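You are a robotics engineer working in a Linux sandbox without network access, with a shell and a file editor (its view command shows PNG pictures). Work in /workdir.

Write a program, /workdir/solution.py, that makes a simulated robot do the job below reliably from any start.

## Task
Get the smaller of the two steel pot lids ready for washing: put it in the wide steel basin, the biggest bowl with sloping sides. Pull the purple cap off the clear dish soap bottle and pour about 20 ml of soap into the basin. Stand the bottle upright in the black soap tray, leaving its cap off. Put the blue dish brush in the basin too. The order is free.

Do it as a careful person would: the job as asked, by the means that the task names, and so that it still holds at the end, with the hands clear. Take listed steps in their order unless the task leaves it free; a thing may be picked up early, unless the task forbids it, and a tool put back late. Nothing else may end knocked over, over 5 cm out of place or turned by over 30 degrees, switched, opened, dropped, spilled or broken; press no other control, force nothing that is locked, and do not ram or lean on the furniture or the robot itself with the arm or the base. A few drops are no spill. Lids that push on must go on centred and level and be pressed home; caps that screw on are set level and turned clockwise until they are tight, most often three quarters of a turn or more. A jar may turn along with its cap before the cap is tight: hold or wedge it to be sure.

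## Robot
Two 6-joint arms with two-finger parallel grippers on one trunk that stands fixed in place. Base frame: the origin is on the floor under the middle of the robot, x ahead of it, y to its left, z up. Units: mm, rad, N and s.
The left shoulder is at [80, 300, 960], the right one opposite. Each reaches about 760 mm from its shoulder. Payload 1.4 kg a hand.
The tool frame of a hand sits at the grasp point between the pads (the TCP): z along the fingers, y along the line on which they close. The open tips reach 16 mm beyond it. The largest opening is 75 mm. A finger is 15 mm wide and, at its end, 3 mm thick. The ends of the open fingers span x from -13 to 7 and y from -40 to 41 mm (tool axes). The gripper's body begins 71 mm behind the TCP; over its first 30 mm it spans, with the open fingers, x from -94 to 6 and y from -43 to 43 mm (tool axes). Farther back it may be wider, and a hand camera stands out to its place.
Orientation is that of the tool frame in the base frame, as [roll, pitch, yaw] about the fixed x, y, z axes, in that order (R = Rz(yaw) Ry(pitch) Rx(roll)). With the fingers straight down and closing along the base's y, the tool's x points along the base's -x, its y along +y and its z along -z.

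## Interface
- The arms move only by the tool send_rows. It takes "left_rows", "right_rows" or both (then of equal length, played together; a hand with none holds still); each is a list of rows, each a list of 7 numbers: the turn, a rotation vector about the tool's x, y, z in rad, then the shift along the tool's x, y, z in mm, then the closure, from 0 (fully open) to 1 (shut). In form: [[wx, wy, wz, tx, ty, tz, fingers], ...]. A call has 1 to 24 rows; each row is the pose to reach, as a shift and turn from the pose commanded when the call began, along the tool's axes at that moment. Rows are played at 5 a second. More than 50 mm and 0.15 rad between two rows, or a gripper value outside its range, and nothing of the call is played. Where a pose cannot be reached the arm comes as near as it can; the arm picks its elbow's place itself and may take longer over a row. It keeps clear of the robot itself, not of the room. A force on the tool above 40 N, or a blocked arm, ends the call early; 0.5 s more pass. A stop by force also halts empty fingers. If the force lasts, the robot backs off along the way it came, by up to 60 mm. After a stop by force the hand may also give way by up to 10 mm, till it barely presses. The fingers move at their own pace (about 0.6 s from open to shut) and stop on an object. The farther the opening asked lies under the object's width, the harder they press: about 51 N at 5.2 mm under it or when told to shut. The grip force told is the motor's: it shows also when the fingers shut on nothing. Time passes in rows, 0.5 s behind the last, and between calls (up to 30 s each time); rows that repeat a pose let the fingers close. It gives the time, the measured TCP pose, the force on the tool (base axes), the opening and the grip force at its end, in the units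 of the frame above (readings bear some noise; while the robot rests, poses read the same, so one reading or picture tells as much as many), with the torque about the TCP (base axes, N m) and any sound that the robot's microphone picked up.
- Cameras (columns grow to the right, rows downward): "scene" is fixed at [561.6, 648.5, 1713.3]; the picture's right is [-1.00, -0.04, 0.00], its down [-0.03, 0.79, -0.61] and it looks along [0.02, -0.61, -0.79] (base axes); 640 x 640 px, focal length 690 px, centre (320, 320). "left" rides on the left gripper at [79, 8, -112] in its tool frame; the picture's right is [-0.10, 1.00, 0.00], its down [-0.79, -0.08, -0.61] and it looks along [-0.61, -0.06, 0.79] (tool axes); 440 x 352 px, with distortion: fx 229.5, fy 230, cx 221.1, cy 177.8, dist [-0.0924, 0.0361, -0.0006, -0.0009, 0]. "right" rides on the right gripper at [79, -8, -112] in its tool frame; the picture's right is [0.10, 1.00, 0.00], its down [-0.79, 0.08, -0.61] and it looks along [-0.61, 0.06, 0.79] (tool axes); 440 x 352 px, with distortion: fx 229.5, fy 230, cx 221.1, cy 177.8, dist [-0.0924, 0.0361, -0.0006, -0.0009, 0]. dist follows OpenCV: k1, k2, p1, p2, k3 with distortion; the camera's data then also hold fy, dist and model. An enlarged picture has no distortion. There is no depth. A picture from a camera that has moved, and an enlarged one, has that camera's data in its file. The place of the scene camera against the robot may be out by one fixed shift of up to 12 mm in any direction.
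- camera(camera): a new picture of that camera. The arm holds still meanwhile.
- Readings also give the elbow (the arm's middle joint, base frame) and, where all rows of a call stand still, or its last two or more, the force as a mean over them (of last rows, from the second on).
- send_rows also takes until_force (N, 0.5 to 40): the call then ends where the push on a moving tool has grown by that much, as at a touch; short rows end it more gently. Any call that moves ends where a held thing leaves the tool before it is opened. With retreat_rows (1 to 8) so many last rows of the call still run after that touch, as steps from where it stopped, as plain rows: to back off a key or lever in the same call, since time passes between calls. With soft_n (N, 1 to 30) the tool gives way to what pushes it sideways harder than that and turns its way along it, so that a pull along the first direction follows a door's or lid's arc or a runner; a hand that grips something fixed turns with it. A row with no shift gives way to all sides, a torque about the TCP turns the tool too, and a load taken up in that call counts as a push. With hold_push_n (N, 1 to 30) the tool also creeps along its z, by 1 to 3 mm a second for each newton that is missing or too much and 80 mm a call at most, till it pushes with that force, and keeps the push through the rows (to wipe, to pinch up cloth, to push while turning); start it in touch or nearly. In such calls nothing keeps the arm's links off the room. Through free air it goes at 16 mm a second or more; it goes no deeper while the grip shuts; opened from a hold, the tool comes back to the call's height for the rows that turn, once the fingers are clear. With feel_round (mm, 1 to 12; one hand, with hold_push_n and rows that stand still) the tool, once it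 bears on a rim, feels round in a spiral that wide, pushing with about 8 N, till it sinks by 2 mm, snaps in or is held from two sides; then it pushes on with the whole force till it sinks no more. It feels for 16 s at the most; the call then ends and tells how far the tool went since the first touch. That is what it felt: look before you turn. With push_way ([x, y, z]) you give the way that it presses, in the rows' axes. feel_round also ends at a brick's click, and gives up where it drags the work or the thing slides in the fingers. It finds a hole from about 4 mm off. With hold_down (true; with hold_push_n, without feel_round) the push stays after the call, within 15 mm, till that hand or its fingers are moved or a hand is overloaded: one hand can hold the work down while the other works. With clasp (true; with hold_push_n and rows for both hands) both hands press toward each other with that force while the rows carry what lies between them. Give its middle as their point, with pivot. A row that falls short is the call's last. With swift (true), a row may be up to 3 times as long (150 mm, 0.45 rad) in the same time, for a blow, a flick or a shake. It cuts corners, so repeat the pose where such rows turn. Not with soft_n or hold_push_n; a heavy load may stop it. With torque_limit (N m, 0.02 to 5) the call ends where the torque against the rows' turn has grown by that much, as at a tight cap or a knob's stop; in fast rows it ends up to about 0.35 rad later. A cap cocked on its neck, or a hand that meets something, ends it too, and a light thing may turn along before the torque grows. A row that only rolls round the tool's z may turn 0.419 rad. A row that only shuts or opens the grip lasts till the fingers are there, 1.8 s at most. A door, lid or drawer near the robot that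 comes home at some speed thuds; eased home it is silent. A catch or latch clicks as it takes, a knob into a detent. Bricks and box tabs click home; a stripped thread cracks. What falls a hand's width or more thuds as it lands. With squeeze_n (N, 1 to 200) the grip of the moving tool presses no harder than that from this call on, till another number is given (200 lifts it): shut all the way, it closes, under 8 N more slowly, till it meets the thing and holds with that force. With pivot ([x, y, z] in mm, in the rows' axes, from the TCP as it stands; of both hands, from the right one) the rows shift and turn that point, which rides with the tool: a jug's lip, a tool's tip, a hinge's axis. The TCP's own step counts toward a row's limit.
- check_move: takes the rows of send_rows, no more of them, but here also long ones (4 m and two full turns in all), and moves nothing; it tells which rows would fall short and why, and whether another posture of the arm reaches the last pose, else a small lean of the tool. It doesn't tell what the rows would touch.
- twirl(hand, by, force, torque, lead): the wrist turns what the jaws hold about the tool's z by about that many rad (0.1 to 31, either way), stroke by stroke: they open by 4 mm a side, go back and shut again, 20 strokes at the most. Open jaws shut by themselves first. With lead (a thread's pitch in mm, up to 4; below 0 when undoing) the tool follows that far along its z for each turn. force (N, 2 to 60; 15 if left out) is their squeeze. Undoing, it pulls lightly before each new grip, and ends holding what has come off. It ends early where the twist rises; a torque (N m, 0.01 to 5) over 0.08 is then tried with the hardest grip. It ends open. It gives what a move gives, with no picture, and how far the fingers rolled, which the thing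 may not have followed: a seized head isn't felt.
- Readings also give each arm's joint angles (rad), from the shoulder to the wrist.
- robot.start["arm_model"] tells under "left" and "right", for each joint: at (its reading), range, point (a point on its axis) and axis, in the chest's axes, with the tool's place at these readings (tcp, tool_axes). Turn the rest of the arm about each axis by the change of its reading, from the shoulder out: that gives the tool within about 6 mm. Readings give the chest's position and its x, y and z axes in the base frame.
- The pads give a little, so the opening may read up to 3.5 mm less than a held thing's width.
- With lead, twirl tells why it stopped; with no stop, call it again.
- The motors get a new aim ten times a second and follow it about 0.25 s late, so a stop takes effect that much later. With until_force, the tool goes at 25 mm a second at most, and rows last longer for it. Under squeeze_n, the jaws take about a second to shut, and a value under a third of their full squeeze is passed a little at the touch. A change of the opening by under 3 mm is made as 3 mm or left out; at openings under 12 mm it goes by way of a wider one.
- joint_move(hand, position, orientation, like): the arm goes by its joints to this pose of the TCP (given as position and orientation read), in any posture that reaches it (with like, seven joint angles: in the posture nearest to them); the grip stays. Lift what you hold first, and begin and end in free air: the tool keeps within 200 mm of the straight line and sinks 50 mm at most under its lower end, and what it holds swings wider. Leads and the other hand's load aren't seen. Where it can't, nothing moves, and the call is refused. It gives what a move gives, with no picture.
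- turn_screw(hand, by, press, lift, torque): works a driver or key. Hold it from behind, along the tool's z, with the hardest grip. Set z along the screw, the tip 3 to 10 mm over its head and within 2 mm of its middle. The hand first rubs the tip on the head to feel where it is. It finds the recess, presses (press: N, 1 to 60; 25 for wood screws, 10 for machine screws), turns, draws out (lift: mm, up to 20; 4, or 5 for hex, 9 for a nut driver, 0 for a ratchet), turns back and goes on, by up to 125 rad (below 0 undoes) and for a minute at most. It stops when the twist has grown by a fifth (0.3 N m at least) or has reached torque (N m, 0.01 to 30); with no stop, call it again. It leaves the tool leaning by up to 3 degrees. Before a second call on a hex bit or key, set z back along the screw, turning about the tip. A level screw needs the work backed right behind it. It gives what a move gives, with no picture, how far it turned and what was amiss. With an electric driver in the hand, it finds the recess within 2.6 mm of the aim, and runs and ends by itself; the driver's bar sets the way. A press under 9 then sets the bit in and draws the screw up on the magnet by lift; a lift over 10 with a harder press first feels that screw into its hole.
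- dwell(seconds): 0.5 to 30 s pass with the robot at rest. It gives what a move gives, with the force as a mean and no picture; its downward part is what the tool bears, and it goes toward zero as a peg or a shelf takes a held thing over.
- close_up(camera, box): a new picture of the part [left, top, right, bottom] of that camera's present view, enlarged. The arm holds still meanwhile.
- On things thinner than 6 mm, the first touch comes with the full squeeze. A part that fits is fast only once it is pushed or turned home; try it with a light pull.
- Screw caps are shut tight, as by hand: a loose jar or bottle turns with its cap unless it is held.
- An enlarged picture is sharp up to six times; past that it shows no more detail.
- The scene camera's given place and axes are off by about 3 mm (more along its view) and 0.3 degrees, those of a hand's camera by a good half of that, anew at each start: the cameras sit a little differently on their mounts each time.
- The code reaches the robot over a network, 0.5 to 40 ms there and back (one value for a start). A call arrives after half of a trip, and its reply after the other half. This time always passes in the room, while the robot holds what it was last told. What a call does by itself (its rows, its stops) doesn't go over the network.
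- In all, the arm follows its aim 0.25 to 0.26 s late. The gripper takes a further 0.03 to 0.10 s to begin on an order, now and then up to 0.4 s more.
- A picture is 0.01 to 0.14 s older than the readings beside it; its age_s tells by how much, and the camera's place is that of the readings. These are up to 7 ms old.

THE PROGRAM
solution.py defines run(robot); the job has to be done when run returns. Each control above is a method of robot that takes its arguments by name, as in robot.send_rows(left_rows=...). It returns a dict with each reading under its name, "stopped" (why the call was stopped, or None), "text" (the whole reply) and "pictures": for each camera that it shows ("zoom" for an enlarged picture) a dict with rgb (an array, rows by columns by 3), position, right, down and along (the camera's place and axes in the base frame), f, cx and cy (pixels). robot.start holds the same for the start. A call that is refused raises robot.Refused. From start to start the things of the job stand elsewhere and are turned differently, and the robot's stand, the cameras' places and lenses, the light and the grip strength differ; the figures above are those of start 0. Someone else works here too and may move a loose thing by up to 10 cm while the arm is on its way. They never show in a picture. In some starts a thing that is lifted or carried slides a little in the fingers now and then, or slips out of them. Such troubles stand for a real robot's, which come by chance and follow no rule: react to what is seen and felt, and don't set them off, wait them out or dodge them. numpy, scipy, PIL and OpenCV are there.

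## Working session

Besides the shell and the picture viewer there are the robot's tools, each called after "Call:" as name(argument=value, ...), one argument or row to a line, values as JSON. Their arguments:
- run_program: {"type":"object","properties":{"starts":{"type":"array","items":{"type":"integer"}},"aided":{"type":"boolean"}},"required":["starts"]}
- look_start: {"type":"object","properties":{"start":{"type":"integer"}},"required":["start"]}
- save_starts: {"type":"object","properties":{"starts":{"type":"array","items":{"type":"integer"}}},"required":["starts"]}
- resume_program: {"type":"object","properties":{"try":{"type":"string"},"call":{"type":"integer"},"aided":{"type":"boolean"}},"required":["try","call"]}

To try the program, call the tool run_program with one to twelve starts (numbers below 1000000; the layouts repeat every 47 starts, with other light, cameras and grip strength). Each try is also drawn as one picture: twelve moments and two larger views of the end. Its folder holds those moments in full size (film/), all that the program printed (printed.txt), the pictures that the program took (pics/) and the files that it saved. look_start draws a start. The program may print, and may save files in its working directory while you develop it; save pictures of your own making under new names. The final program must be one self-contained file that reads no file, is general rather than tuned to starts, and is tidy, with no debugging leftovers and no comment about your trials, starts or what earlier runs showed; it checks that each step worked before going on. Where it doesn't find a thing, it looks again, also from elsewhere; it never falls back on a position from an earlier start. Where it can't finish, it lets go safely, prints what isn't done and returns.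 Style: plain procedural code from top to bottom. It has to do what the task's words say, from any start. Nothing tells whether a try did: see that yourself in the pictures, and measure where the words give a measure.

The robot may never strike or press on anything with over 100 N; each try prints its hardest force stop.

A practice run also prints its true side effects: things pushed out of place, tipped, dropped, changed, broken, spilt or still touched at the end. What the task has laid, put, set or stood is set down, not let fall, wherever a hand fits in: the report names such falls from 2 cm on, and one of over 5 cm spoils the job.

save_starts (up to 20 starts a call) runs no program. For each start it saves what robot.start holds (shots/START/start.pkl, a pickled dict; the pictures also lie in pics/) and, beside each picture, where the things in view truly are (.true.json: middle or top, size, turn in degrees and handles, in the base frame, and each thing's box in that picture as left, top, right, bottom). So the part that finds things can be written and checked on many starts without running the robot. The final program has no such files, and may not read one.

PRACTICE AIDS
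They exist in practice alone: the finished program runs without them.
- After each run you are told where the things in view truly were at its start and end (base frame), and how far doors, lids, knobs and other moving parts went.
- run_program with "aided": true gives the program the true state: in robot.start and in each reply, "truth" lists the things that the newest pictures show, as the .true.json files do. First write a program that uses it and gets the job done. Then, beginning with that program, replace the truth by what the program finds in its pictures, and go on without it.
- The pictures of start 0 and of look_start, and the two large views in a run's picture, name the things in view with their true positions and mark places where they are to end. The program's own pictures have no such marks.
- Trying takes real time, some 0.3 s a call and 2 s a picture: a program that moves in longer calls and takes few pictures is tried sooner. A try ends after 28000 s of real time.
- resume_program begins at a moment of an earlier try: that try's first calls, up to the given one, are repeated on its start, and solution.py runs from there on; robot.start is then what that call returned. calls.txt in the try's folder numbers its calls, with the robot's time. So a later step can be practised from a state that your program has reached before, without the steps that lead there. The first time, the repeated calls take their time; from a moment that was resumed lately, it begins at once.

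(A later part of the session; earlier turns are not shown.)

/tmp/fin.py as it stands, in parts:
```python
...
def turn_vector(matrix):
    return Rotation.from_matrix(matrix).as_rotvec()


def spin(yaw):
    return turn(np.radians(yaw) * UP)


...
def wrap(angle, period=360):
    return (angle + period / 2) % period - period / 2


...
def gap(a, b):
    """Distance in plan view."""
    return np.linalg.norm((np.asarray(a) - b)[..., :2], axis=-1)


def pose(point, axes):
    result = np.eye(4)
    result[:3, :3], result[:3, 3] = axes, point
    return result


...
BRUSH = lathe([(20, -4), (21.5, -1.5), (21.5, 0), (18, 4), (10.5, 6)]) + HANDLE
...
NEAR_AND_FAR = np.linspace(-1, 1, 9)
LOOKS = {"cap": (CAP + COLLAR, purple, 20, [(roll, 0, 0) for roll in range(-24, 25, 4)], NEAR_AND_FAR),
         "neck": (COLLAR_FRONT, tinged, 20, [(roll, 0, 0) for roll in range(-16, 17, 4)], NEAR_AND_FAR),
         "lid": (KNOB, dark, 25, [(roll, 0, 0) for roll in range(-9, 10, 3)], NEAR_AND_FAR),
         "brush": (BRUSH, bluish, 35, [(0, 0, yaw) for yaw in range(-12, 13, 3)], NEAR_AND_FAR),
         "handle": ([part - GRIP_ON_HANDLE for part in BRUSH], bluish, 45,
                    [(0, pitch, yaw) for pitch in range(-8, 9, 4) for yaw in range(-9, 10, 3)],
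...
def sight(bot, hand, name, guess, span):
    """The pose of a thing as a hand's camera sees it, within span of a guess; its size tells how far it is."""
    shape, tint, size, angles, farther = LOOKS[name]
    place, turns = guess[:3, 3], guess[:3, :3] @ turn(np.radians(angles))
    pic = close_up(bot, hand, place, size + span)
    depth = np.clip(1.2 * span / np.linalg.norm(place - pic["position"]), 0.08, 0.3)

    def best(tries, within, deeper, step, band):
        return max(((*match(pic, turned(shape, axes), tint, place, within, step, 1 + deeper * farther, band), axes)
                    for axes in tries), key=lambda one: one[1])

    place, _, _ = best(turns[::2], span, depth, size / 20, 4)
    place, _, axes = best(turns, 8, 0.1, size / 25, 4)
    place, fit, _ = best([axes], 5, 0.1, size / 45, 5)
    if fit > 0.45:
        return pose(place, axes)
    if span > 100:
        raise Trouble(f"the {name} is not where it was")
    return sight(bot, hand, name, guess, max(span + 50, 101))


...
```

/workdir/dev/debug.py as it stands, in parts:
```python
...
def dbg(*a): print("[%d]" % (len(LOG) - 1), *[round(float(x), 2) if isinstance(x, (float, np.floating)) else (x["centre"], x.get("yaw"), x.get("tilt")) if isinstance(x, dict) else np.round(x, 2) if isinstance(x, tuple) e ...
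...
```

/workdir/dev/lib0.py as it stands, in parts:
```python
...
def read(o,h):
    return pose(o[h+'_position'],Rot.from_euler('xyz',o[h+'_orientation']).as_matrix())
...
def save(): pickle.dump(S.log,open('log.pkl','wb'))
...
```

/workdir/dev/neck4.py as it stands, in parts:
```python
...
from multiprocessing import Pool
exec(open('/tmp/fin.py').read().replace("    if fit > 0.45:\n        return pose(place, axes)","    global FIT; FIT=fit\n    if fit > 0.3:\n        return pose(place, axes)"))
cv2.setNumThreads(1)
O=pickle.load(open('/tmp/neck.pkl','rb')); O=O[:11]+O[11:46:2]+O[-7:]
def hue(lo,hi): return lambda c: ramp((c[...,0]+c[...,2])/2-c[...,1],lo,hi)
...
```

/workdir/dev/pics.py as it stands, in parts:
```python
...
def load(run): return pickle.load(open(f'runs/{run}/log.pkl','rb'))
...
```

Call:
run_program(
  starts=[150,157,161,162,163,164,165,166,167,168,169,170],
  aided=true,
)

```text
start 150: the program ran to its end; ended at 452 s after 277 calls; force stops 0; side effects: dish soap tipped; basin was pushed out of place; soap tray was pushed out of place; scouring pad was pushed out of place; soap tray is still touched; brush is still touched; picture: runs/070_start150/film.png
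truly, at the start (base frame, mm): small steel lid middle [660.0, 388.0, 887.0], turned 111.0 degrees; steel basin middle [690.0, 110.0, 905.0], turned -180.0 degrees; dish soap bottle middle [650.0, -70.0, 942.0], turned 180.0 degrees; black soap tray top [670.0, -270.0, 863.0], turned 180.0 degrees; dish brush middle [670.0, -130.0, 880.0], turned -180.0 degrees; soap tray middle [675.0, -269.0, 877.0], turned 180.0 degrees; scouring pad middle [696.0, -279.0, 870.0]; kitchen scale tare button middle [614.0, 675.0, 879.0], slid to -0.0 (shut 0.0, open 2.0); bottle cap middle [650.0, -70.0, 1015.0], turned 180.0 degrees; kitchen scale middle [700.0, 730.0, 869.0], turned -90.0 degrees
truly, at the end (base frame, mm): small steel lid middle [701.0, 242.0, 895.0], turned 44.0 degrees; steel basin middle [704.0, 241.0, 905.0], turned 138.0 degrees; dish soap bottle middle [620.0, -406.0, 881.0], turned 171.0 degrees; black soap tray top [527.0, -29.0, 898.0], turned -101.0 degrees; dish brush middle [437.0, -7.0, 949.0], turned -96.0 degrees; soap tray middle [534.0, -26.0, 911.0], turned -101.0 degrees; scouring pad middle [556.0, -41.0, 890.0]; teaspoon middle [895.0, -25.0, 867.0], turned 174.0 degrees; bottle cap middle [615.0, 530.0, 872.0], turned -5.0 degrees; teaspoon middle [900.0, -70.0, 867.0], turned -170.0 degrees
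truly, parts that move: kitchen scale tare button slides from 0 (shut) to 2 (open) mm: -0 at the start, -0 to -0 on the way, -0 at the end; top drawer slides from 0 (shut) to 515 (open) mm: -0 at the start, -0 to -0 on the way, -0 at the end; second drawer slides from 0 (shut) to 515 (open) mm: 0 at the start, 0 to 0 on the way, 0 at the end; right low cupboard door turns from 0 (shut) to 108 (open) degrees: 0 at the start, 0 to 0 on the way, 0 at the end
  [24] STOP stopped in row 6 (right hand): the held thing left the tool; the commanded pose is now the measured one
Mishap: stopped in row 6 (right hand): the held thing left the tool; the commanded pose is now the measured one
Mishap: the brush is not between the fingers
Mishap: the brush is not between the fingers
Mishap: the handle is not where it was
Mishap: a place is beyond the left arm's reach
Mishap: a place is beyond the left arm's reach
Mishap: a place is beyond the left arm's reach
Mishap: a place is beyond the left arm's reach
Mishap: a place is beyond the left arm's reach
Mishap: a place is beyond the left arm's reach
Mishap: a place is beyond the left arm's reach
Mishap: a place is beyond the left arm's reach
Mishap: a place is beyond the left arm's reach
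Not done: put the brush in the basin

start 157: the program ran to its end; ended at 316 s after 215 calls; force stops 0; side effects: none; picture: runs/070_start157/film.png
truly, at the start (base frame, mm): small steel lid middle [741.0, 401.0, 887.0], turned -77.0 degrees; steel basin middle [690.0, 110.0, 905.0], turned -180.0 degrees; dish soap bottle middle [633.0, -58.0, 942.0], turned 7.0 degrees; black soap tray top [670.0, -270.0, 863.0], turned 180.0 degrees; dish brush middle [670.0, -130.0, 880.0], turned -180.0 degrees; soap tray middle [675.0, -269.0, 877.0], turned 180.0 degrees; scouring pad middle [696.0, -279.0, 870.0]; bottle cap middle [633.0, -58.0, 1015.0], turned 7.0 degrees
truly, at the end (base frame, mm): small steel lid middle [682.0, 117.0, 895.0], turned -111.0 degrees; steel basin middle [685.0, 114.0, 905.0], turned 177.0 degrees; dish soap bottle middle [616.0, -298.0, 945.0], turned 38.0 degrees; black soap tray top [670.0, -270.0, 863.0], turned -180.0 degrees; dish brush middle [661.0, 165.0, 934.0], turned -18.0 degrees; bottle cap middle [623.0, 492.0, 872.0], turned 179.0 degrees; soap tray middle [675.0, -270.0, 877.0], turned -180.0 degrees; scouring pad middle [696.0, -279.0, 870.0]
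truly, parts that move: top drawer slides from 0 (shut) to 515 (open) mm: -0 at the start, -0 to -0 on the way, -0 at the end; second drawer slides from 0 (shut) to 515 (open) mm: 0 at the start, 0 to 0 on the way, 0 at the end; right low cupboard door turns from 0 (shut) to 108 (open) degrees: 0 at the start, 0 to 0 on the way, 0 at the end; kettle switch turns from 0 (shut) to 14 (open) degrees: 0 at the start, 0 to 0 on the way, 0 at the end

start 161: the program ran to its end; ended at 439 s after 274 calls; force stops 0; side effects: none; picture: runs/070_start161/film.png
truly, at the start (base frame, mm): small steel lid middle [777.0, 367.0, 887.0], turned 137.0 degrees; steel basin middle [690.0, 110.0, 905.0], turned -180.0 degrees; dish soap bottle middle [641.0, -64.0, 942.0], turned 12.0 degrees; black soap tray top [670.0, -270.0, 863.0], turned 180.0 degrees; dish brush middle [670.0, -130.0, 880.0], turned -180.0 degrees; soap tray middle [675.0, -269.0, 877.0], turned 180.0 degrees; scouring pad middle [696.0, -279.0, 870.0]; bottle cap middle [641.0, -64.0, 1015.0], turned 12.0 degrees; kitchen scale tare button middle [614.0, 675.0, 879.0], slid to -0.0 (shut 0.0, open 2.0)
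truly, at the end (base frame, mm): small steel lid middle [685.0, 111.0, 895.0], turned 68.0 degrees; steel basin middle [690.0, 110.0, 905.0], turned 179.0 degrees; dish soap bottle middle [607.0, -289.0, 945.0], turned 28.0 degrees; black soap tray top [670.0, -270.0, 863.0], turned -180.0 degrees; dish brush middle [661.0, 165.0, 935.0], turned -16.0 degrees; soap tray middle [675.0, -270.0, 877.0], turned -180.0 degrees; bottle cap middle [649.0, 462.0, 872.0], turned 178.0 degrees; scouring pad middle [696.0, -279.0, 870.0]
truly, parts that move: kitchen scale tare button slides from 0 (shut) to 2 (open) mm: -0 at the start, -0 to -0 on the way, -0 at the end; top drawer slides from 0 (shut) to 515 (open) mm: -0 at the start, -0 to -0 on the way, -0 at the end; second drawer slides from 0 (shut) to 515 (open) mm: 0 at the start, 0 to 0 on the way, 0 at the end; right low cupboard door turns from 0 (shut) to 108 (open) degrees: 0 at the start, 0 to 0 on the way, 0 at the end; kettle switch turns from 0 (shut) to 14 (open) degrees: 0 at the start, 0 to 0 on the way, 0 at the end
  [175] STOP stopped in row 5 (left hand): the held thing left the tool; the commanded pose is now the measured one
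Mishap: stopped in row 5 (left hand): the held thing left the tool; the commanded pose is now the measured one

start 162: the program ran to its end; ended at 320 s after 210 calls; force stops 0; side effects: none; picture: runs/070_start162/film.png
truly, at the start (base frame, mm): small steel lid middle [659.0, 466.0, 887.0], turned 23.0 degrees; steel basin middle [690.0, 160.0, 905.0], turned -180.0 degrees; dish soap bottle middle [600.0, -5.0, 942.0], turned -6.0 degrees; black soap tray top [670.0, -220.0, 863.0], turned 180.0 degrees; dish brush middle [670.0, -80.0, 880.0], turned -180.0 degrees; soap tray middle [675.0, -219.0, 877.0], turned 180.0 degrees; scouring pad middle [696.0, -229.0, 870.0]; kitchen scale tare button middle [614.0, 725.0, 879.0], slid to -0.0 (shut 0.0, open 2.0); bottle cap middle [600.0, -5.0, 1015.0], turned -6.0 degrees
truly, at the end (base frame, mm): small steel lid middle [687.0, 159.0, 895.0], turned -2.0 degrees; steel basin middle [691.0, 160.0, 905.0], turned 180.0 degrees; dish soap bottle middle [613.0, -241.0, 945.0], turned 29.0 degrees; black soap tray top [670.0, -220.0, 863.0], turned -180.0 degrees; dish brush middle [665.0, 195.0, 932.0], turned -14.0 degrees; soap tray middle [675.0, -220.0, 877.0], turned -180.0 degrees; scouring pad middle [696.0, -229.0, 870.0]; bottle cap middle [626.0, 605.0, 872.0], turned -177.0 degrees
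truly, parts that move: kitchen scale tare button slides from 0 (shut) to 2 (open) mm: -0 at the start, -0 to -0 on the way, -0 at the end; top drawer slides from 0 (shut) to 515 (open) mm: -0 at the start, -0 to -0 on the way, -0 at the end; kettle switch turns from 0 (shut) to 14 (open) degrees: 0 at the start, 0 to 0 on the way, 0 at the end; right low cupboard door turns from 0 (shut) to 108 (open) degrees: 0 at the start, 0 to 0 on the way, 0 at the end; second drawer slides from 0 (shut) to 515 (open) mm: 0 at the start, 0 to 0 on the way, 0 at the end

start 163: the program ran to its end; ended at 448 s after 278 calls; force stops 0; side effects: none; picture: runs/070_start163/film.png
truly, at the start (base frame, mm): small steel lid middle [618.0, 408.0, 887.0], turned 14.0 degrees; steel basin middle [640.0, 110.0, 905.0], turned -180.0 degrees; dish soap bottle middle [657.0, -55.0, 942.0], turned -9.0 degrees; black soap tray top [620.0, -270.0, 863.0], turned 180.0 degrees; dish brush middle [620.0, -130.0, 880.0], turned -180.0 degrees; soap tray middle [625.0, -269.0, 877.0], turned 180.0 degrees; scouring pad middle [646.0, -279.0, 870.0]; kitchen scale tare button middle [564.0, 675.0, 879.0], slid to -0.0 (shut 0.0, open 2.0); kitchen scale middle [650.0, 730.0, 869.0], turned -90.0 degrees; bottle cap middle [657.0, -55.0, 1015.0], turned -9.0 degrees; steel tumbler middle [810.0, -400.0, 911.0], turned 180.0 degrees; top drawer middle [779.0, -145.0, 724.0], slid to -0.0 (shut 0.0, open 515.0)
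truly, at the end (base frame, mm): small steel lid middle [636.0, 112.0, 895.0], turned -15.0 degrees; steel basin middle [640.0, 111.0, 905.0], turned -179.0 degrees; dish soap bottle middle [551.0, -284.0, 945.0], turned 39.0 degrees; black soap tray top [620.0, -270.0, 863.0], turned -180.0 degrees; dish brush middle [619.0, 146.0, 933.0], turned -18.0 degrees; soap tray middle [625.0, -269.0, 877.0], turned -180.0 degrees; scouring pad middle [646.0, -279.0, 870.0]; bottle cap middle [589.0, 519.0, 872.0], turned 159.0 degrees; kitchen scale tare button middle [564.0, 675.0, 879.0], slid to -0.0 (shut 0.0, open 2.0)
truly, parts that move: kitchen scale tare button slides from 0 (shut) to 2 (open) mm: -0 at the start, -0 to -0 on the way, -0 at the end; top drawer slides from 0 (shut) to 515 (open) mm: -0 at the start, -0 to -0 on the way, -0 at the end; second drawer slides from 0 (shut) to 515 (open) mm: 0 at the start, 0 to 0 on the way, 0 at the end; right low cupboard door turns from 0 (shut) to 108 (open) degrees: 0 at the start, 0 to 0 on the way, 0 at the end; kettle switch turns from 0 (shut) to 14 (open) degrees: 0 at the start, 0 to 0 on the way, 0 at the end
Mishap: the bottle has slipped

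start 164: the program ran to its end; ended at 493 s after 308 calls; force stops 0; side effects: dish soap tipped; spilled 15 ml or g; something was spilt; picture: runs/070_start164/film.png
truly, at the start (base frame, mm): small steel lid middle [773.0, 299.0, 887.0], turned -168.0 degrees; steel basin middle [690.0, 60.0, 905.0], turned -180.0 degrees; dish soap bottle middle [650.0, -120.0, 942.0], turned 180.0 degrees; black soap tray top [670.0, -320.0, 863.0], turned 180.0 degrees; dish brush middle [670.0, -180.0, 880.0], turned -180.0 degrees; soap tray middle [675.0, -319.0, 877.0], turned 180.0 degrees; scouring pad middle [696.0, -329.0, 870.0]; bottle cap middle [650.0, -120.0, 1015.0], turned 180.0 degrees
truly, at the end (base frame, mm): small steel lid middle [705.0, 89.0, 895.0], turned 174.0 degrees; steel basin middle [709.0, 89.0, 905.0], turned -178.0 degrees; dish soap bottle middle [647.0, -478.0, 893.0], turned -178.0 degrees; black soap tray top [682.0, -302.0, 863.0], turned 180.0 degrees; dish brush middle [710.0, -189.0, 876.0], turned 164.0 degrees; bottle cap middle [626.0, 414.0, 872.0], turned -14.0 degrees; soap tray middle [687.0, -302.0, 877.0], turned 180.0 degrees; scouring pad middle [709.0, -319.0, 870.0]
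truly, parts that move: top drawer slides from 0 (shut) to 515 (open) mm: -0 at the start, -0 to -0 on the way, -0 at the end; second drawer slides from 0 (shut) to 515 (open) mm: 0 at the start, 0 to 0 on the way, 0 at the end; kettle switch turns from 0 (shut) to 14 (open) degrees: 0 at the start, 0 to 0 on the way, 0 at the end; right low cupboard door turns from 0 (shut) to 108 (open) degrees: 0 at the start, 0 to 0 on the way, 0 at the end; kitchen scale tare button slides from 0 (shut) to 2 (open) mm: -0 at the start, -0 to -0 on the way, -0 at the end
Mishap: the brush is not where it was
Mishap: the brush has slipped
Mishap: the brush is not where it was
Mishap: the brush is not where it was
Mishap: the brush is not where it was
Mishap: the brush is not where it was
Not done: put the brush in the basin

start 165: the program ran to its end; ended at 350 s after 214 calls; force stops 0; side effects: none; picture: runs/070_start165/film.png
truly, at the start (base frame, mm): small steel lid middle [628.0, 422.0, 887.0], turned 0.0 degrees; steel basin middle [720.0, 179.0, 905.0], turned -88.0 degrees; dish soap bottle middle [639.0, -59.0, 942.0], turned -19.0 degrees; black soap tray top [670.0, -270.0, 863.0], turned 180.0 degrees; dish brush middle [670.0, -130.0, 880.0], turned -180.0 degrees; soap tray middle [675.0, -269.0, 877.0], turned 180.0 degrees; scouring pad middle [696.0, -279.0, 870.0]; kitchen scale tare button middle [614.0, 675.0, 879.0], slid to -0.0 (shut 0.0, open 2.0); bottle cap middle [639.0, -59.0, 1015.0], turned -19.0 degrees; kitchen scale middle [700.0, 730.0, 869.0], turned -90.0 degrees
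truly, at the end (base frame, mm): small steel lid middle [716.0, 180.0, 895.0], turned -23.0 degrees; steel basin middle [720.0, 179.0, 905.0], turned -89.0 degrees; dish soap bottle middle [603.0, -294.0, 945.0], turned 34.0 degrees; black soap tray top [670.0, -270.0, 863.0], turned 180.0 degrees; dish brush middle [693.0, 216.0, 933.0], turned -12.0 degrees; soap tray middle [675.0, -269.0, 877.0], turned 180.0 degrees; scouring pad middle [696.0, -279.0, 870.0]; bottle cap middle [642.0, 573.0, 872.0], turned -176.0 degrees
truly, parts that move: kitchen scale tare button slides from 0 (shut) to 2 (open) mm: -0 at the start, -0 to -0 on the way, -0 at the end; top drawer slides from 0 (shut) to 515 (open) mm: -0 at the start, -0 to -0 on the way, -0 at the end; second drawer slides from 0 (shut) to 515 (open) mm: 0 at the start, 0 to 0 on the way, 0 at the end; kettle switch turns from 0 (shut) to 14 (open) degrees: 0 at the start, 0 to 0 on the way, 0 at the end; induction plate heat dial turns from 210 (shut) to 0 (open) degrees: 210 at the start, 210 to 210 on the way, 210 at the end; right low cupboard door turns from 0 (shut) to 108 (open) degrees: 0 at the start, 0 to 0 on the way, 0 at the end

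start 166: the program ran to its end; ended at 418 s after 268 calls; force stops 0; side effects: none; picture: runs/070_start166/film.png
truly, at the start (base frame, mm): small steel lid middle [785.0, 341.0, 887.0], turned 4.0 degrees; steel basin middle [690.0, 110.0, 905.0], turned -180.0 degrees; dish soap bottle middle [628.0, -64.0, 942.0], turned -167.0 degrees; black soap tray top [670.0, -270.0, 863.0], turned 180.0 degrees; dish brush middle [670.0, -130.0, 880.0], turned -180.0 degrees; soap tray middle [675.0, -269.0, 877.0], turned 180.0 degrees; scouring pad middle [696.0, -279.0, 870.0]; bottle cap middle [628.0, -64.0, 1015.0], turned -167.0 degrees
truly, at the end (base frame, mm): small steel lid middle [691.0, 117.0, 895.0], turned -15.0 degrees; steel basin middle [694.0, 115.0, 905.0], turned -177.0 degrees; dish soap bottle middle [602.0, -278.0, 945.0], turned -141.0 degrees; black soap tray top [670.0, -270.0, 863.0], turned -180.0 degrees; dish brush middle [664.0, 161.0, 934.0], turned -12.0 degrees; bottle cap middle [630.0, 450.0, 872.0], turned -3.0 degrees; soap tray middle [675.0, -269.0, 877.0], turned -180.0 degrees; scouring pad middle [696.0, -279.0, 870.0]
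truly, parts that move: top drawer slides from 0 (shut) to 515 (open) mm: -0 at the start, -0 to -0 on the way, -0 at the end; second drawer slides from 0 (shut) to 515 (open) mm: 0 at the start, 0 to 0 on the way, 0 at the end; right low cupboard door turns from 0 (shut) to 108 (open) degrees: 0 at the start, 0 to 0 on the way, 0 at the end

start 167: the program ran to its end; ended at 326 s after 214 calls; force stops 0; side effects: none; picture: runs/070_start167/film.png
truly, at the start (base frame, mm): small steel lid middle [672.0, 404.0, 887.0], turned -97.0 degrees; steel basin middle [640.0, 110.0, 905.0], turned -180.0 degrees; dish soap bottle middle [600.0, -70.0, 942.0], turned 180.0 degrees; black soap tray top [620.0, -270.0, 863.0], turned 180.0 degrees; dish brush middle [620.0, -130.0, 880.0], turned -180.0 degrees; soap tray middle [625.0, -269.0, 877.0], turned 180.0 degrees; scouring pad middle [646.0, -279.0, 870.0]; kitchen scale tare button middle [564.0, 675.0, 879.0], slid to -0.0 (shut 0.0, open 2.0); bottle cap middle [600.0, -70.0, 1015.0], turned 180.0 degrees; kitchen scale middle [650.0, 730.0, 869.0], turned -90.0 degrees; steel tumbler middle [810.0, -400.0, 911.0], turned 180.0 degrees; top drawer middle [779.0, -145.0, 724.0], slid to -0.0 (shut 0.0, open 515.0)
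truly, at the end (base frame, mm): small steel lid middle [634.0, 113.0, 895.0], turned -125.0 degrees; steel basin middle [638.0, 112.0, 905.0], turned 179.0 degrees; dish soap bottle middle [564.0, -306.0, 945.0], turned -147.0 degrees; black soap tray top [620.0, -270.0, 863.0], turned -180.0 degrees; dish brush middle [611.0, 164.0, 935.0], turned -16.0 degrees; soap tray middle [625.0, -269.0, 877.0], turned -180.0 degrees; scouring pad middle [646.0, -279.0, 870.0]; bottle cap middle [591.0, 512.0, 872.0], turned -1.0 degrees; kitchen scale tare button middle [564.0, 675.0, 879.0], slid to -0.0 (shut 0.0, open 2.0)
truly, parts that move: kitchen scale tare button slides from 0 (shut) to 2 (open) mm: -0 at the start, -0 to -0 on the way, -0 at the end; top drawer slides from 0 (shut) to 515 (open) mm: -0 at the start, -0 to -0 on the way, -0 at the end; second drawer slides from 0 (shut) to 515 (open) mm: 0 at the start, 0 to 0 on the way, 0 at the end; kettle switch turns from 0 (shut) to 14 (open) degrees: 0 at the start, 0 to 0 on the way, 0 at the end

start 168: the program ran to its end; ended at 384 s after 228 calls; force stops 0; side effects: none; picture: runs/070_start168/film.png
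truly, at the start (base frame, mm): small steel lid middle [712.0, 361.0, 887.0], turned 156.0 degrees; steel basin middle [740.0, 110.0, 905.0], turned -180.0 degrees; dish soap bottle middle [700.0, -70.0, 942.0], turned 180.0 degrees; black soap tray top [720.0, -270.0, 863.0], turned 180.0 degrees; dish brush middle [720.0, -130.0, 880.0], turned -180.0 degrees; soap tray middle [725.0, -269.0, 877.0], turned 180.0 degrees; scouring pad middle [746.0, -279.0, 870.0]; bottle cap middle [700.0, -70.0, 1015.0], turned 180.0 degrees
truly, at the end (base frame, mm): small steel lid middle [747.0, 109.0, 895.0], turned 134.0 degrees; steel basin middle [750.0, 106.0, 905.0], turned 179.0 degrees; dish soap bottle middle [656.0, -277.0, 945.0], turned -149.0 degrees; black soap tray top [720.0, -270.0, 863.0], turned -180.0 degrees; dish brush middle [725.0, 147.0, 933.0], turned -17.0 degrees; bottle cap middle [680.0, 478.0, 872.0], turned -9.0 degrees; soap tray middle [725.0, -269.0, 877.0], turned -180.0 degrees; scouring pad middle [746.0, -279.0, 870.0]
truly, parts that move: top drawer slides from 0 (shut) to 515 (open) mm: -0 at the start, -0 to -0 on the way, -0 at the end; second drawer slides from 0 (shut) to 515 (open) mm: 0 at the start, 0 to 0 on the way, 0 at the end; kitchen scale tare button slides from 0 (shut) to 2 (open) mm: -0 at the start, -0 to -0 on the way, -0 at the end; kettle switch turns from 0 (shut) to 14 (open) degrees: 0 at the start, 0 to 0 on the way, 0 at the end; right low cupboard door turns from 0 (shut) to 108 (open) degrees: 0 at the start, 0 to 0 on the way, 0 at the end

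start 169: the program ran to its end; ended at 377 s after 241 calls; force stops 0; side effects: none; picture: runs/070_start169/film.png
truly, at the start (base frame, mm): small steel lid middle [699.0, 423.0, 887.0], turned 89.0 degrees; steel basin middle [690.0, 110.0, 905.0], turned -180.0 degrees; dish soap bottle middle [657.0, -60.0, 942.0], turned 15.0 degrees; black soap tray top [670.0, -270.0, 863.0], turned 180.0 degrees; dish brush middle [670.0, -130.0, 880.0], turned -180.0 degrees; soap tray middle [675.0, -269.0, 877.0], turned 180.0 degrees; scouring pad middle [696.0, -279.0, 870.0]; bottle cap middle [657.0, -60.0, 1015.0], turned 15.0 degrees; kitchen scale middle [700.0, 730.0, 869.0], turned -90.0 degrees
truly, at the end (base frame, mm): small steel lid middle [686.0, 111.0, 895.0], turned 63.0 degrees; steel basin middle [690.0, 110.0, 905.0], turned 180.0 degrees; dish soap bottle middle [610.0, -283.0, 945.0], turned 37.0 degrees; black soap tray top [670.0, -270.0, 863.0], turned 180.0 degrees; dish brush middle [665.0, 150.0, 933.0], turned -16.0 degrees; bottle cap middle [648.0, 303.0, 872.0], turned 161.0 degrees; soap tray middle [675.0, -270.0, 877.0], turned 180.0 degrees; scouring pad middle [696.0, -279.0, 870.0]
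truly, parts that move: top drawer slides from 0 (shut) to 515 (open) mm: -0 at the start, -0 to -0 on the way, -0 at the end; second drawer slides from 0 (shut) to 515 (open) mm: 0 at the start, 0 to 0 on the way, 0 at the end; right low cupboard door turns from 0 (shut) to 108 (open) degrees: 0 at the start, 0 to 0 on the way, 0 at the end; kettle switch turns from 0 (shut) to 14 (open) degrees: 0 at the start, 0 to 0 on the way, 0 at the end

start 170: the program ran to its end; ended at 379 s after 231 calls; force stops 0; side effects: none; picture: runs/070_start170/film.png
truly, at the start (base frame, mm): small steel lid middle [679.0, 367.0, 887.0], turned 80.0 degrees; steel basin middle [640.0, 60.0, 905.0], turned -180.0 degrees; dish soap bottle middle [590.0, -108.0, 942.0], turned 0.0 degrees; black soap tray top [620.0, -320.0, 863.0], turned 180.0 degrees; dish brush middle [620.0, -180.0, 880.0], turned -180.0 degrees; soap tray middle [625.0, -319.0, 877.0], turned 180.0 degrees; kitchen scale tare button middle [564.0, 625.0, 879.0], slid to -0.0 (shut 0.0, open 2.0); scouring pad middle [646.0, -329.0, 870.0]; bottle cap middle [590.0, -108.0, 1015.0], turned 0.0 degrees; kitchen scale middle [650.0, 680.0, 869.0], turned -90.0 degrees; top drawer middle [779.0, -195.0, 724.0], slid to -0.0 (shut 0.0, open 515.0); steel tumbler middle [810.0, -450.0, 911.0], turned 180.0 degrees; small steel bowl middle [840.0, -225.0, 880.0], turned -180.0 degrees
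truly, at the end (base frame, mm): small steel lid middle [637.0, 60.0, 895.0], turned 50.0 degrees; steel basin middle [641.0, 58.0, 905.0], turned -179.0 degrees; dish soap bottle middle [559.0, -324.0, 945.0], turned 29.0 degrees; black soap tray top [620.0, -320.0, 863.0], turned -180.0 degrees; dish brush middle [620.0, 99.0, 933.0], turned -22.0 degrees; soap tray middle [625.0, -319.0, 877.0], turned -180.0 degrees; bottle cap middle [593.0, 477.0, 872.0], turned 174.0 degrees; scouring pad middle [646.0, -329.0, 870.0]; kitchen scale tare button middle [564.0, 625.0, 879.0], slid to -0.0 (shut 0.0, open 2.0)
truly, parts that move: kitchen scale tare button slides from 0 (shut) to 2 (open) mm: -0 at the start, -0 to -0 on the way, -0 at the end; top drawer slides from 0 (shut) to 515 (open) mm: -0 at the start, -0 to -0 on the way, -0 at the end; second drawer slides from 0 (shut) to 515 (open) mm: 0 at the start, 0 to 0 on the way, 0 at the end; right low cupboard door turns from 0 (shut) to 108 (open) degrees: 0 at the start, 0 to 0 on the way, 0 at the end; kettle switch turns from 0 (shut) to 14 (open) degrees: 0 at the start, 0 to 0 on the way, 0 at the end
```

```bash
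cd /workdir && for s in 150 164; do echo == $s; awk '/find brush/{p=1} p' runs/070_start$s/dbg.txt | head -42 | cut -c1-130; done
```

```text
== 150
[202] find brush [ 568.2 -135.   885. ] 4.0 0.75
[205] sight brush [ 581.8 -132.8  901. ] [13.6  2.2 16. ] [ 0.  0. -3.] 0.84
[207] sight brush [ 598.8 -147.1  897.8] [ 17.  -14.3  -3.2] [0. 0. 0.] 0.85
[209] sight brush [ 598.4 -143.8  897.7] [-0.5  3.3 -0.1] [ 0.  0. -3.] 0.83
[211] sight brush [ 599.4 -147.4  895.8] [ 1.  -3.7 -1.9] [0. 0. 0.] 0.86
[215] short right 4.15
[217] grasp brush 17.9
[225] sight handle [432.2  28.5 917.3] [ -0.7 -10.  -30. ] [-0.  4.  3.] 0.39
[226] sight handle [431.5  28.6 916.4] [ -1.4 -10.  -30.9] [ 0. -8. -0.] 0.48
[228] sight handle [433.6  15.8 909.2] [  2.1 -12.8  -7.2] [ 0. -8. -3.] 0.45
[230] sight handle [426.4  16.  912.1] [-7.1  0.2  2.9] [ 0. -8. -6.] 0.54
[235] grasp brush 13.3
[235] TROUBLE brush_to_basin the brush is not between the fingers
[240] find basin [696. 246. 951.] 0 0.82
[246] sight handle [431.4  24.4 923.1] [ -3.  -11.7 -22.1] [ 0. -8.  0.] 0.45
[247] sight handle [431.8  24.2 923.5] [ -2.6 -11.8 -21.7] [ 0. -8.  0.] 0.48
[249] sight handle [431.8  11.9 913.7] [ -0.  -12.3  -9.8] [ 0. -8.  0.] 0.49
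[251] sight handle [434.5   2.6 913.2] [ 2.8 -9.3 -0.5] [-0. -8. -3.] 0.63
[256] grasp brush 12.2
[256] TROUBLE brush_to_basin the brush is not between the fingers
[261] find basin [696. 246. 951.] 0 0.83
[267] sight handle [431.1  21.9 937. ] [ -2.2 -14.6  -8.2] [ 0. -8.  0.] 0.39
[268] sight handle [432.5  21.8 937.3] [ -0.8 -14.6  -7.8] [ 0. -8.  0.] 0.45
[268] TROUBLE brush_to_basin the handle is not where it was
[269] TROUBLE brush_to_basin a place is beyond the left arm's reach
[270] TROUBLE brush_to_basin a place is beyond the left arm's reach
[271] TROUBLE brush_to_basin a place is beyond the left arm's reach
[272] TROUBLE let_go a place is beyond the left arm's reach
[273] TROUBLE let_go a place is beyond the left arm's reach
[274] TROUBLE let_go a place is beyond the left arm's reach
[275] TROUBLE let_go a place is beyond the left arm's reach
[276] TROUBLE let_go a place is beyond the left arm's reach
[277] TROUBLE let_go a place is beyond the left arm's reach
== 164
[207] find brush [ 563.6 -168.1  885. ] -2.0 0.94
[210] sight brush [ 586.5 -175.6  877.9] [22.9 -7.6 -7.1] [0. 0. 3.] 0.76
[212] sight brush [664.3 -76.5 856.6] [ 77.8  99.1 -21.3] [ 0.  0. -6.] 0.66
[216] sight brush [ 710.7 -167.4  831.4] [ 46.3 -90.9 -25.2] [ 0.  0. -3.] 0.42
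[217] sight brush [ 680.5 -168.9  850.2] [ 16.2 -92.4  -6.4] [ 0.  0. 12.] 0.51
[221] sight brush [ 739.1 -207.9  847.2] [ 58.5 -39.1  -3. ] [ 0.  0. -9.] 0.42
[222] sight brush [ 744.3 -208.6  846. ] [ 63.8 -39.8  -4.2] [ 0.  0. -9.] 0.45
[226] sight brush [ 746.9 -263.8  861.5] [  2.6 -55.1  15.5] [0. 0. 3.] 0.29
[227] sight brush [ 842.8 -332.7  958.7] [  98.5 -124.1  112.7] [  0.   0. -12.] 0.23
[227] TROUBLE brush_to_basin the brush is not where it was
[232] find basin [706.  94. 951.] 0 0.67
[233] find brush [ 611.4 -199.9  885. ] -4.0 0.95
[236] sight brush [ 634.  -206.2  877. ] [22.6 -6.3 -8. ] [0. 0. 3.] 0.75
[238] sight brush [ 635.4 -211.6  879. ] [ 1.4 -5.4  2. ] [0. 0. 3.] 0.73
[241] sight brush [ 627.3 -212.   884.7] [-8.1 -0.4  5.7] [0. 0. 0.] 0.65
[245] short right 3.02
[247] grasp brush 27.7
[248] TROUBLE brush_to_basin the brush has slipped
[264] lower 24.6 [ 0.   3.1  5.   2.2  3.6  3.7  5.5  2.9  4.8 10.5  6.7  5.1  1.8  2.6  1.6 -0.1]
[266] down brush ([728.0, -208.0, 876.0], 164.0, 100)
[271] find basin [706.  94. 951.] 0 0.67
[272] find brush [ 612.8 -183.   885. ] -4.0 0.68
[275] sight brush [ 725.4 -184.5  846.7] [112.6  -1.5 -38.3] [ 0.  0. -3.] 0.35
[276] sight brush [ 732.9 -184.7  844. ] [120.1  -1.7 -41. ] [ 0.  0. -3.] 0.38
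[276] TROUBLE brush_to_basin the brush is not where it was
[280] find basin [706.  94. 951.] 0 0.67
[281] find brush [ 612.8 -183.   885. ] -4.0 0.68
[284] sight brush [ 746.9 -184.7  839.5] [134.1  -1.6 -45.5] [ 0.  0. -3.] 0.37
[285] sight brush [ 740.7 -187.   826.9] [127.9  -4.  -58.1] [0. 0. 0.] 0.39
[285] TROUBLE brush_to_basin the brush is not where it was
[289] find basin [706.  94. 951.] 0 0.67
[290] find brush [ 612.7 -183.1  885. ] -4.0 0.68
[293] sight brush [ 751.1 -185.2  838.9] [138.4  -2.1 -46.1] [ 0.  0. -3.] 0.38
[294] sight brush [ 744.1 -186.3  823.7] [131.4  -3.2 -61.3] [0. 0. 0.] 0.42
[294] TROUBLE brush_to_basin the brush is not where it was
[298] find basin [706.  94. 951.] 0 0.67
[299] find brush [ 612.7 -183.   885. ] -4.0 0.68
[302] sight brush [ 755.6 -184.8  838.2] [142.9  -1.7 -46.8] [ 0.  0. -3.] 0.36
[303] sight brush [ 756.  -185.6  839. ] [143.4  -2.6 -46. ] [ 0.  0. -3.] 0.35
[303] TROUBLE brush_to_basin the brush is not where it was
```

```bash
cd /workdir && cat > /tmp/q.py <<'EOF'
import pickle,numpy as np,cv2,sys
from PIL import Image
for s,ns in (('150',(205,207,211,215,217,218,219,220)),('164',(209,211,213,214,215,218,219,220,223,224,225,228,230,235,245,247,248))):
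    L=pickle.load(open(f'runs/070_start{s}/log.pkl','rb'))
    for n in ns:
        e=L[n]; T={t['name']:t for m in L[:n+1] for t in m.get('truth',[])}
        print(s,n,e['_from'][-3:-1],np.round(e['right_position']),e['right_gripper_width'],*[(k[-6:],T[k]['centre'],T[k].get('tilt')) for k in('dish brush','soap tray','dish soap bottle','steel basin')])
ims=[]
for s,ns in (('150',(205,207,211)),('164',(210,212,216,221,236,241))):
    L=pickle.load(open(f'runs/070_start{s}/log.pkl','rb'))
    ims+=[cv2.resize(list(L[n]['pictures'].values())[0]['rgb'],(440,352)) for n in ns]
Image.fromarray(np.vstack([np.hstack(ims[i:i+3]) for i in range(0,len(ims)-2,3)])).save('view/a.png')
EOF
python3 /tmp/q.py | sed 's/\.0//g'
```

```text
150 205 ['home_in', 'sight'] [ 518. -142.  972.] 61.7 (' brush', [693, -145, 880], 0) ('p tray', [675, -269, 877], 0) ('bottle', [601, -272, 945], 0) (' basin', [690, 110, 905], 0)
150 207 ['home_in', 'sight'] [ 575. -128.  956.] 61.7 (' brush', [695, -146, 880], 0) ('p tray', [675, -269, 877], 0) ('bottle', [601, -272, 945], 0) (' basin', [690, 110, 905], 0)
150 211 ['home_in', 'sight'] [ 618. -145.  920.] 61.7 (' brush', [695, -146, 880], 0) ('p tray', [675, -269, 877], 0) ('bottle', [601, -272, 945], 0) (' basin', [690, 110, 905], 0)
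150 215 ['reach', 'move'] [ 644. -148.  892.] 61.9 (' brush', [695, -146, 880], 0) ('p tray', [682, -267, 877], 0) ('bottle', [609, -257, 945], 0) (' basin', [690, 110, 905], 0)
150 217 ['take_brush', 'grasp'] [ 646. -156.  905.] 17.9 (' brush', [701, -145, 891], 76) ('p tray', [690, -252, 886], 7) ('bottle', [614, -261, 952], 7) (' basin', [690, 110, 905], 0)
150 218 ['lift', 'move'] [ 647. -166.  949.] 14.3 (' brush', [702, -159, 932], 77) ('p tray', [689, -258, 906], 23) ('bottle', [624, -383, 896], 106) (' basin', [690, 110, 905], 0)
150 219 ['lift', 'move'] [ 640. -146. 1021.] 13.9 (' brush', [687, -138, 983], 81) ('p tray', [674, -234, 948], 29) ('bottle', [620, -406, 881], 90) (' basin', [690, 110, 905], 0)
150 220 ['pass_brush', 'move'] [ 507. -118. 1007.] 13.9 (' brush', [539, -77, 986], 79) ('p tray', [592, -160, 955], 27) ('bottle', [620, -406, 881], 90) (' basin', [690, 110, 905], 0)
164 209 ['reach', 'move'] [ 514. -170.  977.] 62 (' brush', [670, -180, 880], 0) ('p tray', [675, -320, 877], 0) ('bottle', [621, -348, 945], 0) (' basin', [690, 60, 905], 0)
164 211 ['reach', 'move'] [ 578. -172.  932.] 62 (' brush', [692, -117, 880], 3) ('p tray', [675, -320, 877], 0) ('bottle', [621, -348, 945], 0) (' basin', [690, 60, 905], 0)
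164 213 ['reach', 'move'] [665. -84. 920.] 61.8 (' brush', [692, -117, 880], 4) ('p tray', [675, -320, 877], 0) ('bottle', [621, -348, 945], 0) (' basin', [707, 84, 905], 0)
164 214 ['reach', 'move'] [659. -76. 915.] 61.8 (' brush', [692, -117, 880], 4) ('p tray', [675, -320, 877], 0) ('bottle', [621, -348, 945], 0) (' basin', [709, 89, 905], 0)
164 215 ['brush_to_basin', 'take_brush'] [659. -75. 914.] 61.8 (' brush', [692, -117, 880], 4) ('p tray', [675, -320, 877], 0) ('bottle', [621, -348, 945], 0) (' basin', [709, 89, 905], 0)
164 218 ['reach', 'move'] [ 667. -159.  878.] 62 (' brush', [714, -214, 880], 4) ('p tray', [675, -326, 877], 0) ('bottle', [622, -356, 945], 0) (' basin', [709, 89, 905], 0)
164 219 ['reach', 'move'] [ 669. -171.  896.] 62 (' brush', [714, -214, 880], 4) ('p tray', [675, -326, 877], 0) ('bottle', [622, -356, 945], 0) (' basin', [709, 89, 905], 0)
164 220 ['brush_to_basin', 'take_brush'] [ 669. -171.  896.] 62 (' brush', [714, -214, 880], 4) ('p tray', [675, -326, 877], 0) ('bottle', [622, -356, 945], 0) (' basin', [709, 89, 905], 0)
164 223 ['reach', 'move'] [ 739. -205.  917.] 62 (' brush', [715, -215, 880], 3) ('p tray', [675, -326, 877], 0) ('bottle', [622, -356, 945], 0) (' basin', [709, 89, 905], 0)
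164 224 ['reach', 'move'] [ 738. -208.  902.] 62 (' brush', [715, -214, 880], 0) ('p tray', [675, -326, 877], 0) ('bottle', [622, -356, 945], 0) (' basin', [709, 89, 905], 0)
164 225 ['brush_to_basin', 'take_brush'] [ 738. -209.  900.] 62 (' brush', [715, -214, 880], 0) ('p tray', [675, -326, 877], 0) ('bottle', [622, -356, 945], 0) (' basin', [709, 89, 905], 0)
164 228 ['recover', 'open_to'] [ 738. -209.  900.] 75 (' brush', [715, -214, 880], 0) ('p tray', [672, -332, 877], 0) ('bottle', [619, -360, 945], 0) (' basin', [709, 89, 905], 0)
164 230 ['reach', 'move'] [ 718. -207. 1043.] 75 (' brush', [715, -214, 880], 0) ('p tray', [670, -334, 877], 0) ('bottle', [617, -362, 945], 0) (' basin', [709, 89, 905], 0)
164 235 ['reach', 'move'] [ 548. -199.  972.] 62 (' brush', [715, -214, 880], 0) ('p tray', [670, -334, 877], 0) ('bottle', [617, -362, 945], 0) (' basin', [709, 89, 905], 0)
164 245 ['reach', 'move'] [ 674. -217.  885.] 62.1 (' brush', [715, -214, 880], 0) ('p tray', [672, -330, 877], 0) ('bottle', [619, -355, 945], 0) (' basin', [709, 89, 905], 0)
164 247 ['take_brush', 'grasp'] [ 676. -227.  895.] 27.7 (' brush', [717, -223, 897], 6) ('p tray', [681, -320, 886], 7) ('bottle', [628, -360, 949], 7) (' basin', [709, 89, 905], 0)
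164 248 ['lift', 'move'] [ 678. -237.  940.] 21.1 (' brush', [719, -240, 941], 3) ('p tray', [682, -325, 907], 24) ('bottle', [646, -471, 892], 105) (' basin', [709, 89, 905], 0)
```

View /workdir/view/a.png

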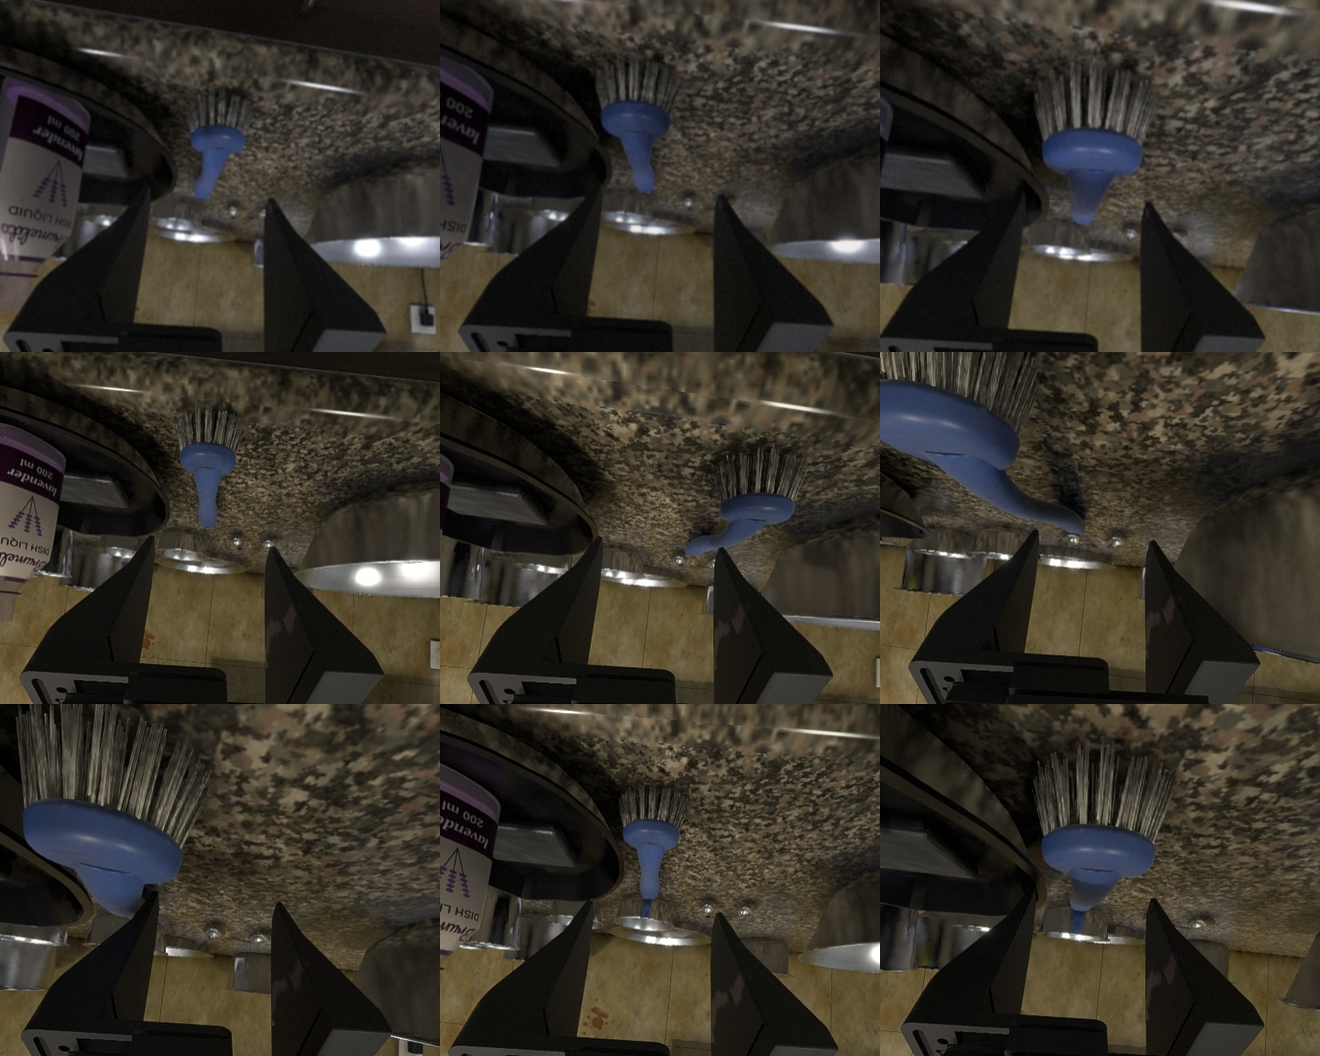

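```bash
cd /workdir && cat > dev/br1.py <<'EOF'
import sys,glob,re,pickle
import numpy as np
exec(open('/tmp/fin.py').read())
O=[]
for d in sorted(glob.glob('runs/06[0159]_*')+glob.glob('runs/070_*')):
    L=pickle.load(open(d+'/log.pkl','rb')); yaw=0;k=0
    for l in open(d+'/dbg.txt'):
        v=[float(x) for x in re.findall(r'-?\d+\.?\d*',l)]
        if 'find brush' in l or 'survey brush' in l: yaw=v[4];k=0
        if 'grasp brush' in l and k: print(v[1],end=' ');k=0
        if 'sight brush' in l:
            n=int(v[0]); g=np.array(v[1:4])-v[4:7]; e=L[n]
            T={t['name']:t for m in L[:n+1] for t in m.get('truth',[])}['dish brush']
            head=np.array(T['centre'])+spin(T['yaw'])@[104,0,5]
            O.append(dict(d=d[5:],n=n,k=k,pic=e['pictures']['zoom'],g=g,yaw=yaw,head=head,tyaw=wrap(T['yaw']+180),tilt=T.get('tilt'),est=np.array(v[1:4]),fit=v[-1],tcp=np.array(e['right_position'])));k+=1
pickle.dump(O,open('/tmp/brush.pkl','wb')); print(len(O))
np.set_printoptions(suppress=True,precision=1,linewidth=200)
for k in range(3):
    E=np.array([[np.linalg.norm(o['est']-o['pic']['position'])-np.linalg.norm(o['head']-o['pic']['position']),*(o['est']-o['head']),100*o['fit']] for o in O if o['k']==k and gap(o['g'],o['head'])<35])
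    print(k,len(E),np.percentile(E,[0,10,50,90,100],axis=0).T)
EOF
python3 dev/br1.py
```

```text
15.7 15.7 15.8 15.5 15.7 15.8 15.8 15.7 15.8 15.6 15.5 15.7 15.8 15.4 15.5 16.2 15.9 15.2 16.0 15.8 15.6 15.8 15.8 15.6 16.0 15.8 15.5 15.4 16.3 15.5 16.0 15.6 15.2 16.0 16.0 15.8 16.0 15.6 15.8 16.0 16.0 15.5 15.6 15.9 15.6 16.1 16.0 17.9 16.0 15.5 15.2 15.6 27.7 16.0 15.2 15.5 15.5 15.3 15.4 227
0 65 [[-13.9  -2.4   6.8  28.8 149.7]
 [ -7.2   5.3  11.1  26.4 145.6]
 [-24.9  -2.9   4.4   9.2  16.6]
 [-42.8 -12.7   6.1  16.6  33.4]
 [ 35.   65.4  80.   90.6  94. ]]
1 59 [[-19.   -2.7   7.5  29.2 149.8]
 [ -0.3   6.9  12.5  26.6 146. ]
 [-26.7  -4.7   1.9   8.1  22.5]
 [-57.3 -13.4   5.7  14.9  32.4]
 [ 35.   66.6  85.   93.   96. ]]
2 59 [[-14.1  -0.2   8.   16.4  30.5]
 [  1.5   7.9  12.   18.2  28.2]
 [ -7.8  -4.    1.7   7.5  16.7]
 [-11.5  -2.9   7.7  14.1  26.9]
 [ 58.   64.8  83.   90.   94. ]]
```

```bash
cd /workdir && cat > dev/br2.py <<'EOF'
import sys,glob,re,pickle
import numpy as np
from multiprocessing import Pool
exec(open('/tmp/fin.py').read().replace("    if fit > 0.45:\n        return pose(place, axes)","    global FIT; FIT=fit\n    if fit > 0:\n        return pose(place, axes)"))
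cv2.setNumThreads(1)
A=pickle.load(open('/tmp/brush.pkl','rb'))
A=[o for o in A if not (o['tilt'] or 0)>20]
odd=[o for o in A if gap(o['g'],o['head'])>35 or o['d'] in('070_start164','069_start157')]
O=[o for o in A if not any(o is p for p in odd)][::4]+odd
V={'pitch':(BRUSH,bluish,35,[(0,p,y) for p in (-12,-6,0,6) for y in range(-9,10,3)],NEAR_AND_FAR)}
def one(a):
    o,k=a
    global close_up
    close_up=lambda *a:o['pic']
    LOOKS['brush']=V[k]
    span=(83,55,35)[min(o['k'],2)] if o in() else max(35,np.linalg.norm(o['g']-o['tcp'])/2+10)
    s=sight(None,'right','brush',pose(o['g'],spin(o['yaw'])),span)
    e=o['pic']['position']
    return np.r_[np.linalg.norm(s[:3,3]-e)-np.linalg.norm(o['head']-e),s[:3,3]-o['head'],np.degrees(turn_vector(s[:3,:3]))[1:]-[0,o['tyaw']],100*FIT, np.linalg.norm(o['est']-e)-np.linalg.norm(o['head']-e),100*o['fit']]
np.set_printoptions(suppress=True,precision=0,linewidth=200)
for name in V:
    with Pool(2) as P: R=np.array(P.map(one,[(o,name) for o in O]))
    print(name,np.percentile(R[:-len(odd)],[0,10,50,90,100],axis=0).T)
    for o,r in zip(odd,R[-len(odd):]): print('   ',o['d'],o['n'],r)
EOF
time python3 dev/br2.py
```

```text
pitch [[-15.  -4.   5.  17.  32.]
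 [ -7.   3.  10.  18.  31.]
 [ -7.  -4.   3.   9.  21.]
 [-10.  -2.   8.  16.  34.]
 [  0.   0.   0.   6.   6.]
 [ -5.  -2.  -1.   2.   5.]
 [ 69.  75.  83.  93.  95.]
 [-15.  -3.   7.  22.  39.]
 [ 58.  65.  82.  93.  94.]]
    061_start133 223 [-2.  9. -1. 19.  0. -2. 82. -2. 82.]
    061_start136 173 [ 6. 10. -0.  4.  6.  1. 85. 15. 75.]
    061_start138 189 [30. 39. -0.  8.  0.  1. 36.  1. 69.]
    065_start146 199 [-9.  1. -5. 19.  6.  2. 76. 14. 70.]
    069_start157 184 [ 3.  4.  4.  2.  6. -1. 79. 31. 64.]
    069_start157 186 [ 9. 10.  8. -2.  0. -4. 80. 11. 78.]
    069_start157 188 [14. 15. -1. -3.  0. -4. 72. 30. 73.]
    069_start157 190 [ 70.  87. -35. -16.   0.  12.  46.  79.  45.]
    069_start157 191 [ 69.  85. -29. -17.   0.   9.  45.  37.  44.]
    069_start159 181 [-3.  3.  3. 15.  0.  1. 84. -3. 83.]
    070_start164 210 [21. 20.  4. -7.  0.  1. 76. 21. 76.]
    070_start164 212 [ 86.  84.  21. -17.   6.  -2.  43.  90.  66.]
    070_start164 216 [156. 159.   3. -57.   6.  -5.  41. 140.  42.]
    070_start164 217 [156. 157.   0. -60.   6.  -5.  36. 110.  51.]
    070_start164 221 [136. 132.   4. -38.   0. -10.  43. 133.  42.]
    070_start164 222 [138. 133.   4. -39.   0. -10.  46. 138.  45.]
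    070_start164 226 [192. 203. -23. -10.  -6.   0.  29. 141.  29.]
    070_start164 227 [221. 232. -26. -12.  -6.   0.  33. 260.  23.]
    070_start164 236 [ 6.  8.  4.  0.  6.  1. 85. 24. 75.]
    070_start164 238 [10. 12. -1.  0.  6.  1. 85. 24. 73.]
    070_start164 241 [12. 13. -2.  0.  6.  4. 72. 15. 65.]
    070_start166 223 [-40. -26. -16.  32.   6.   5.  58.   5.  70.]
real	2m53.947s
user	5m20.200s
sys	0m0.771s
```

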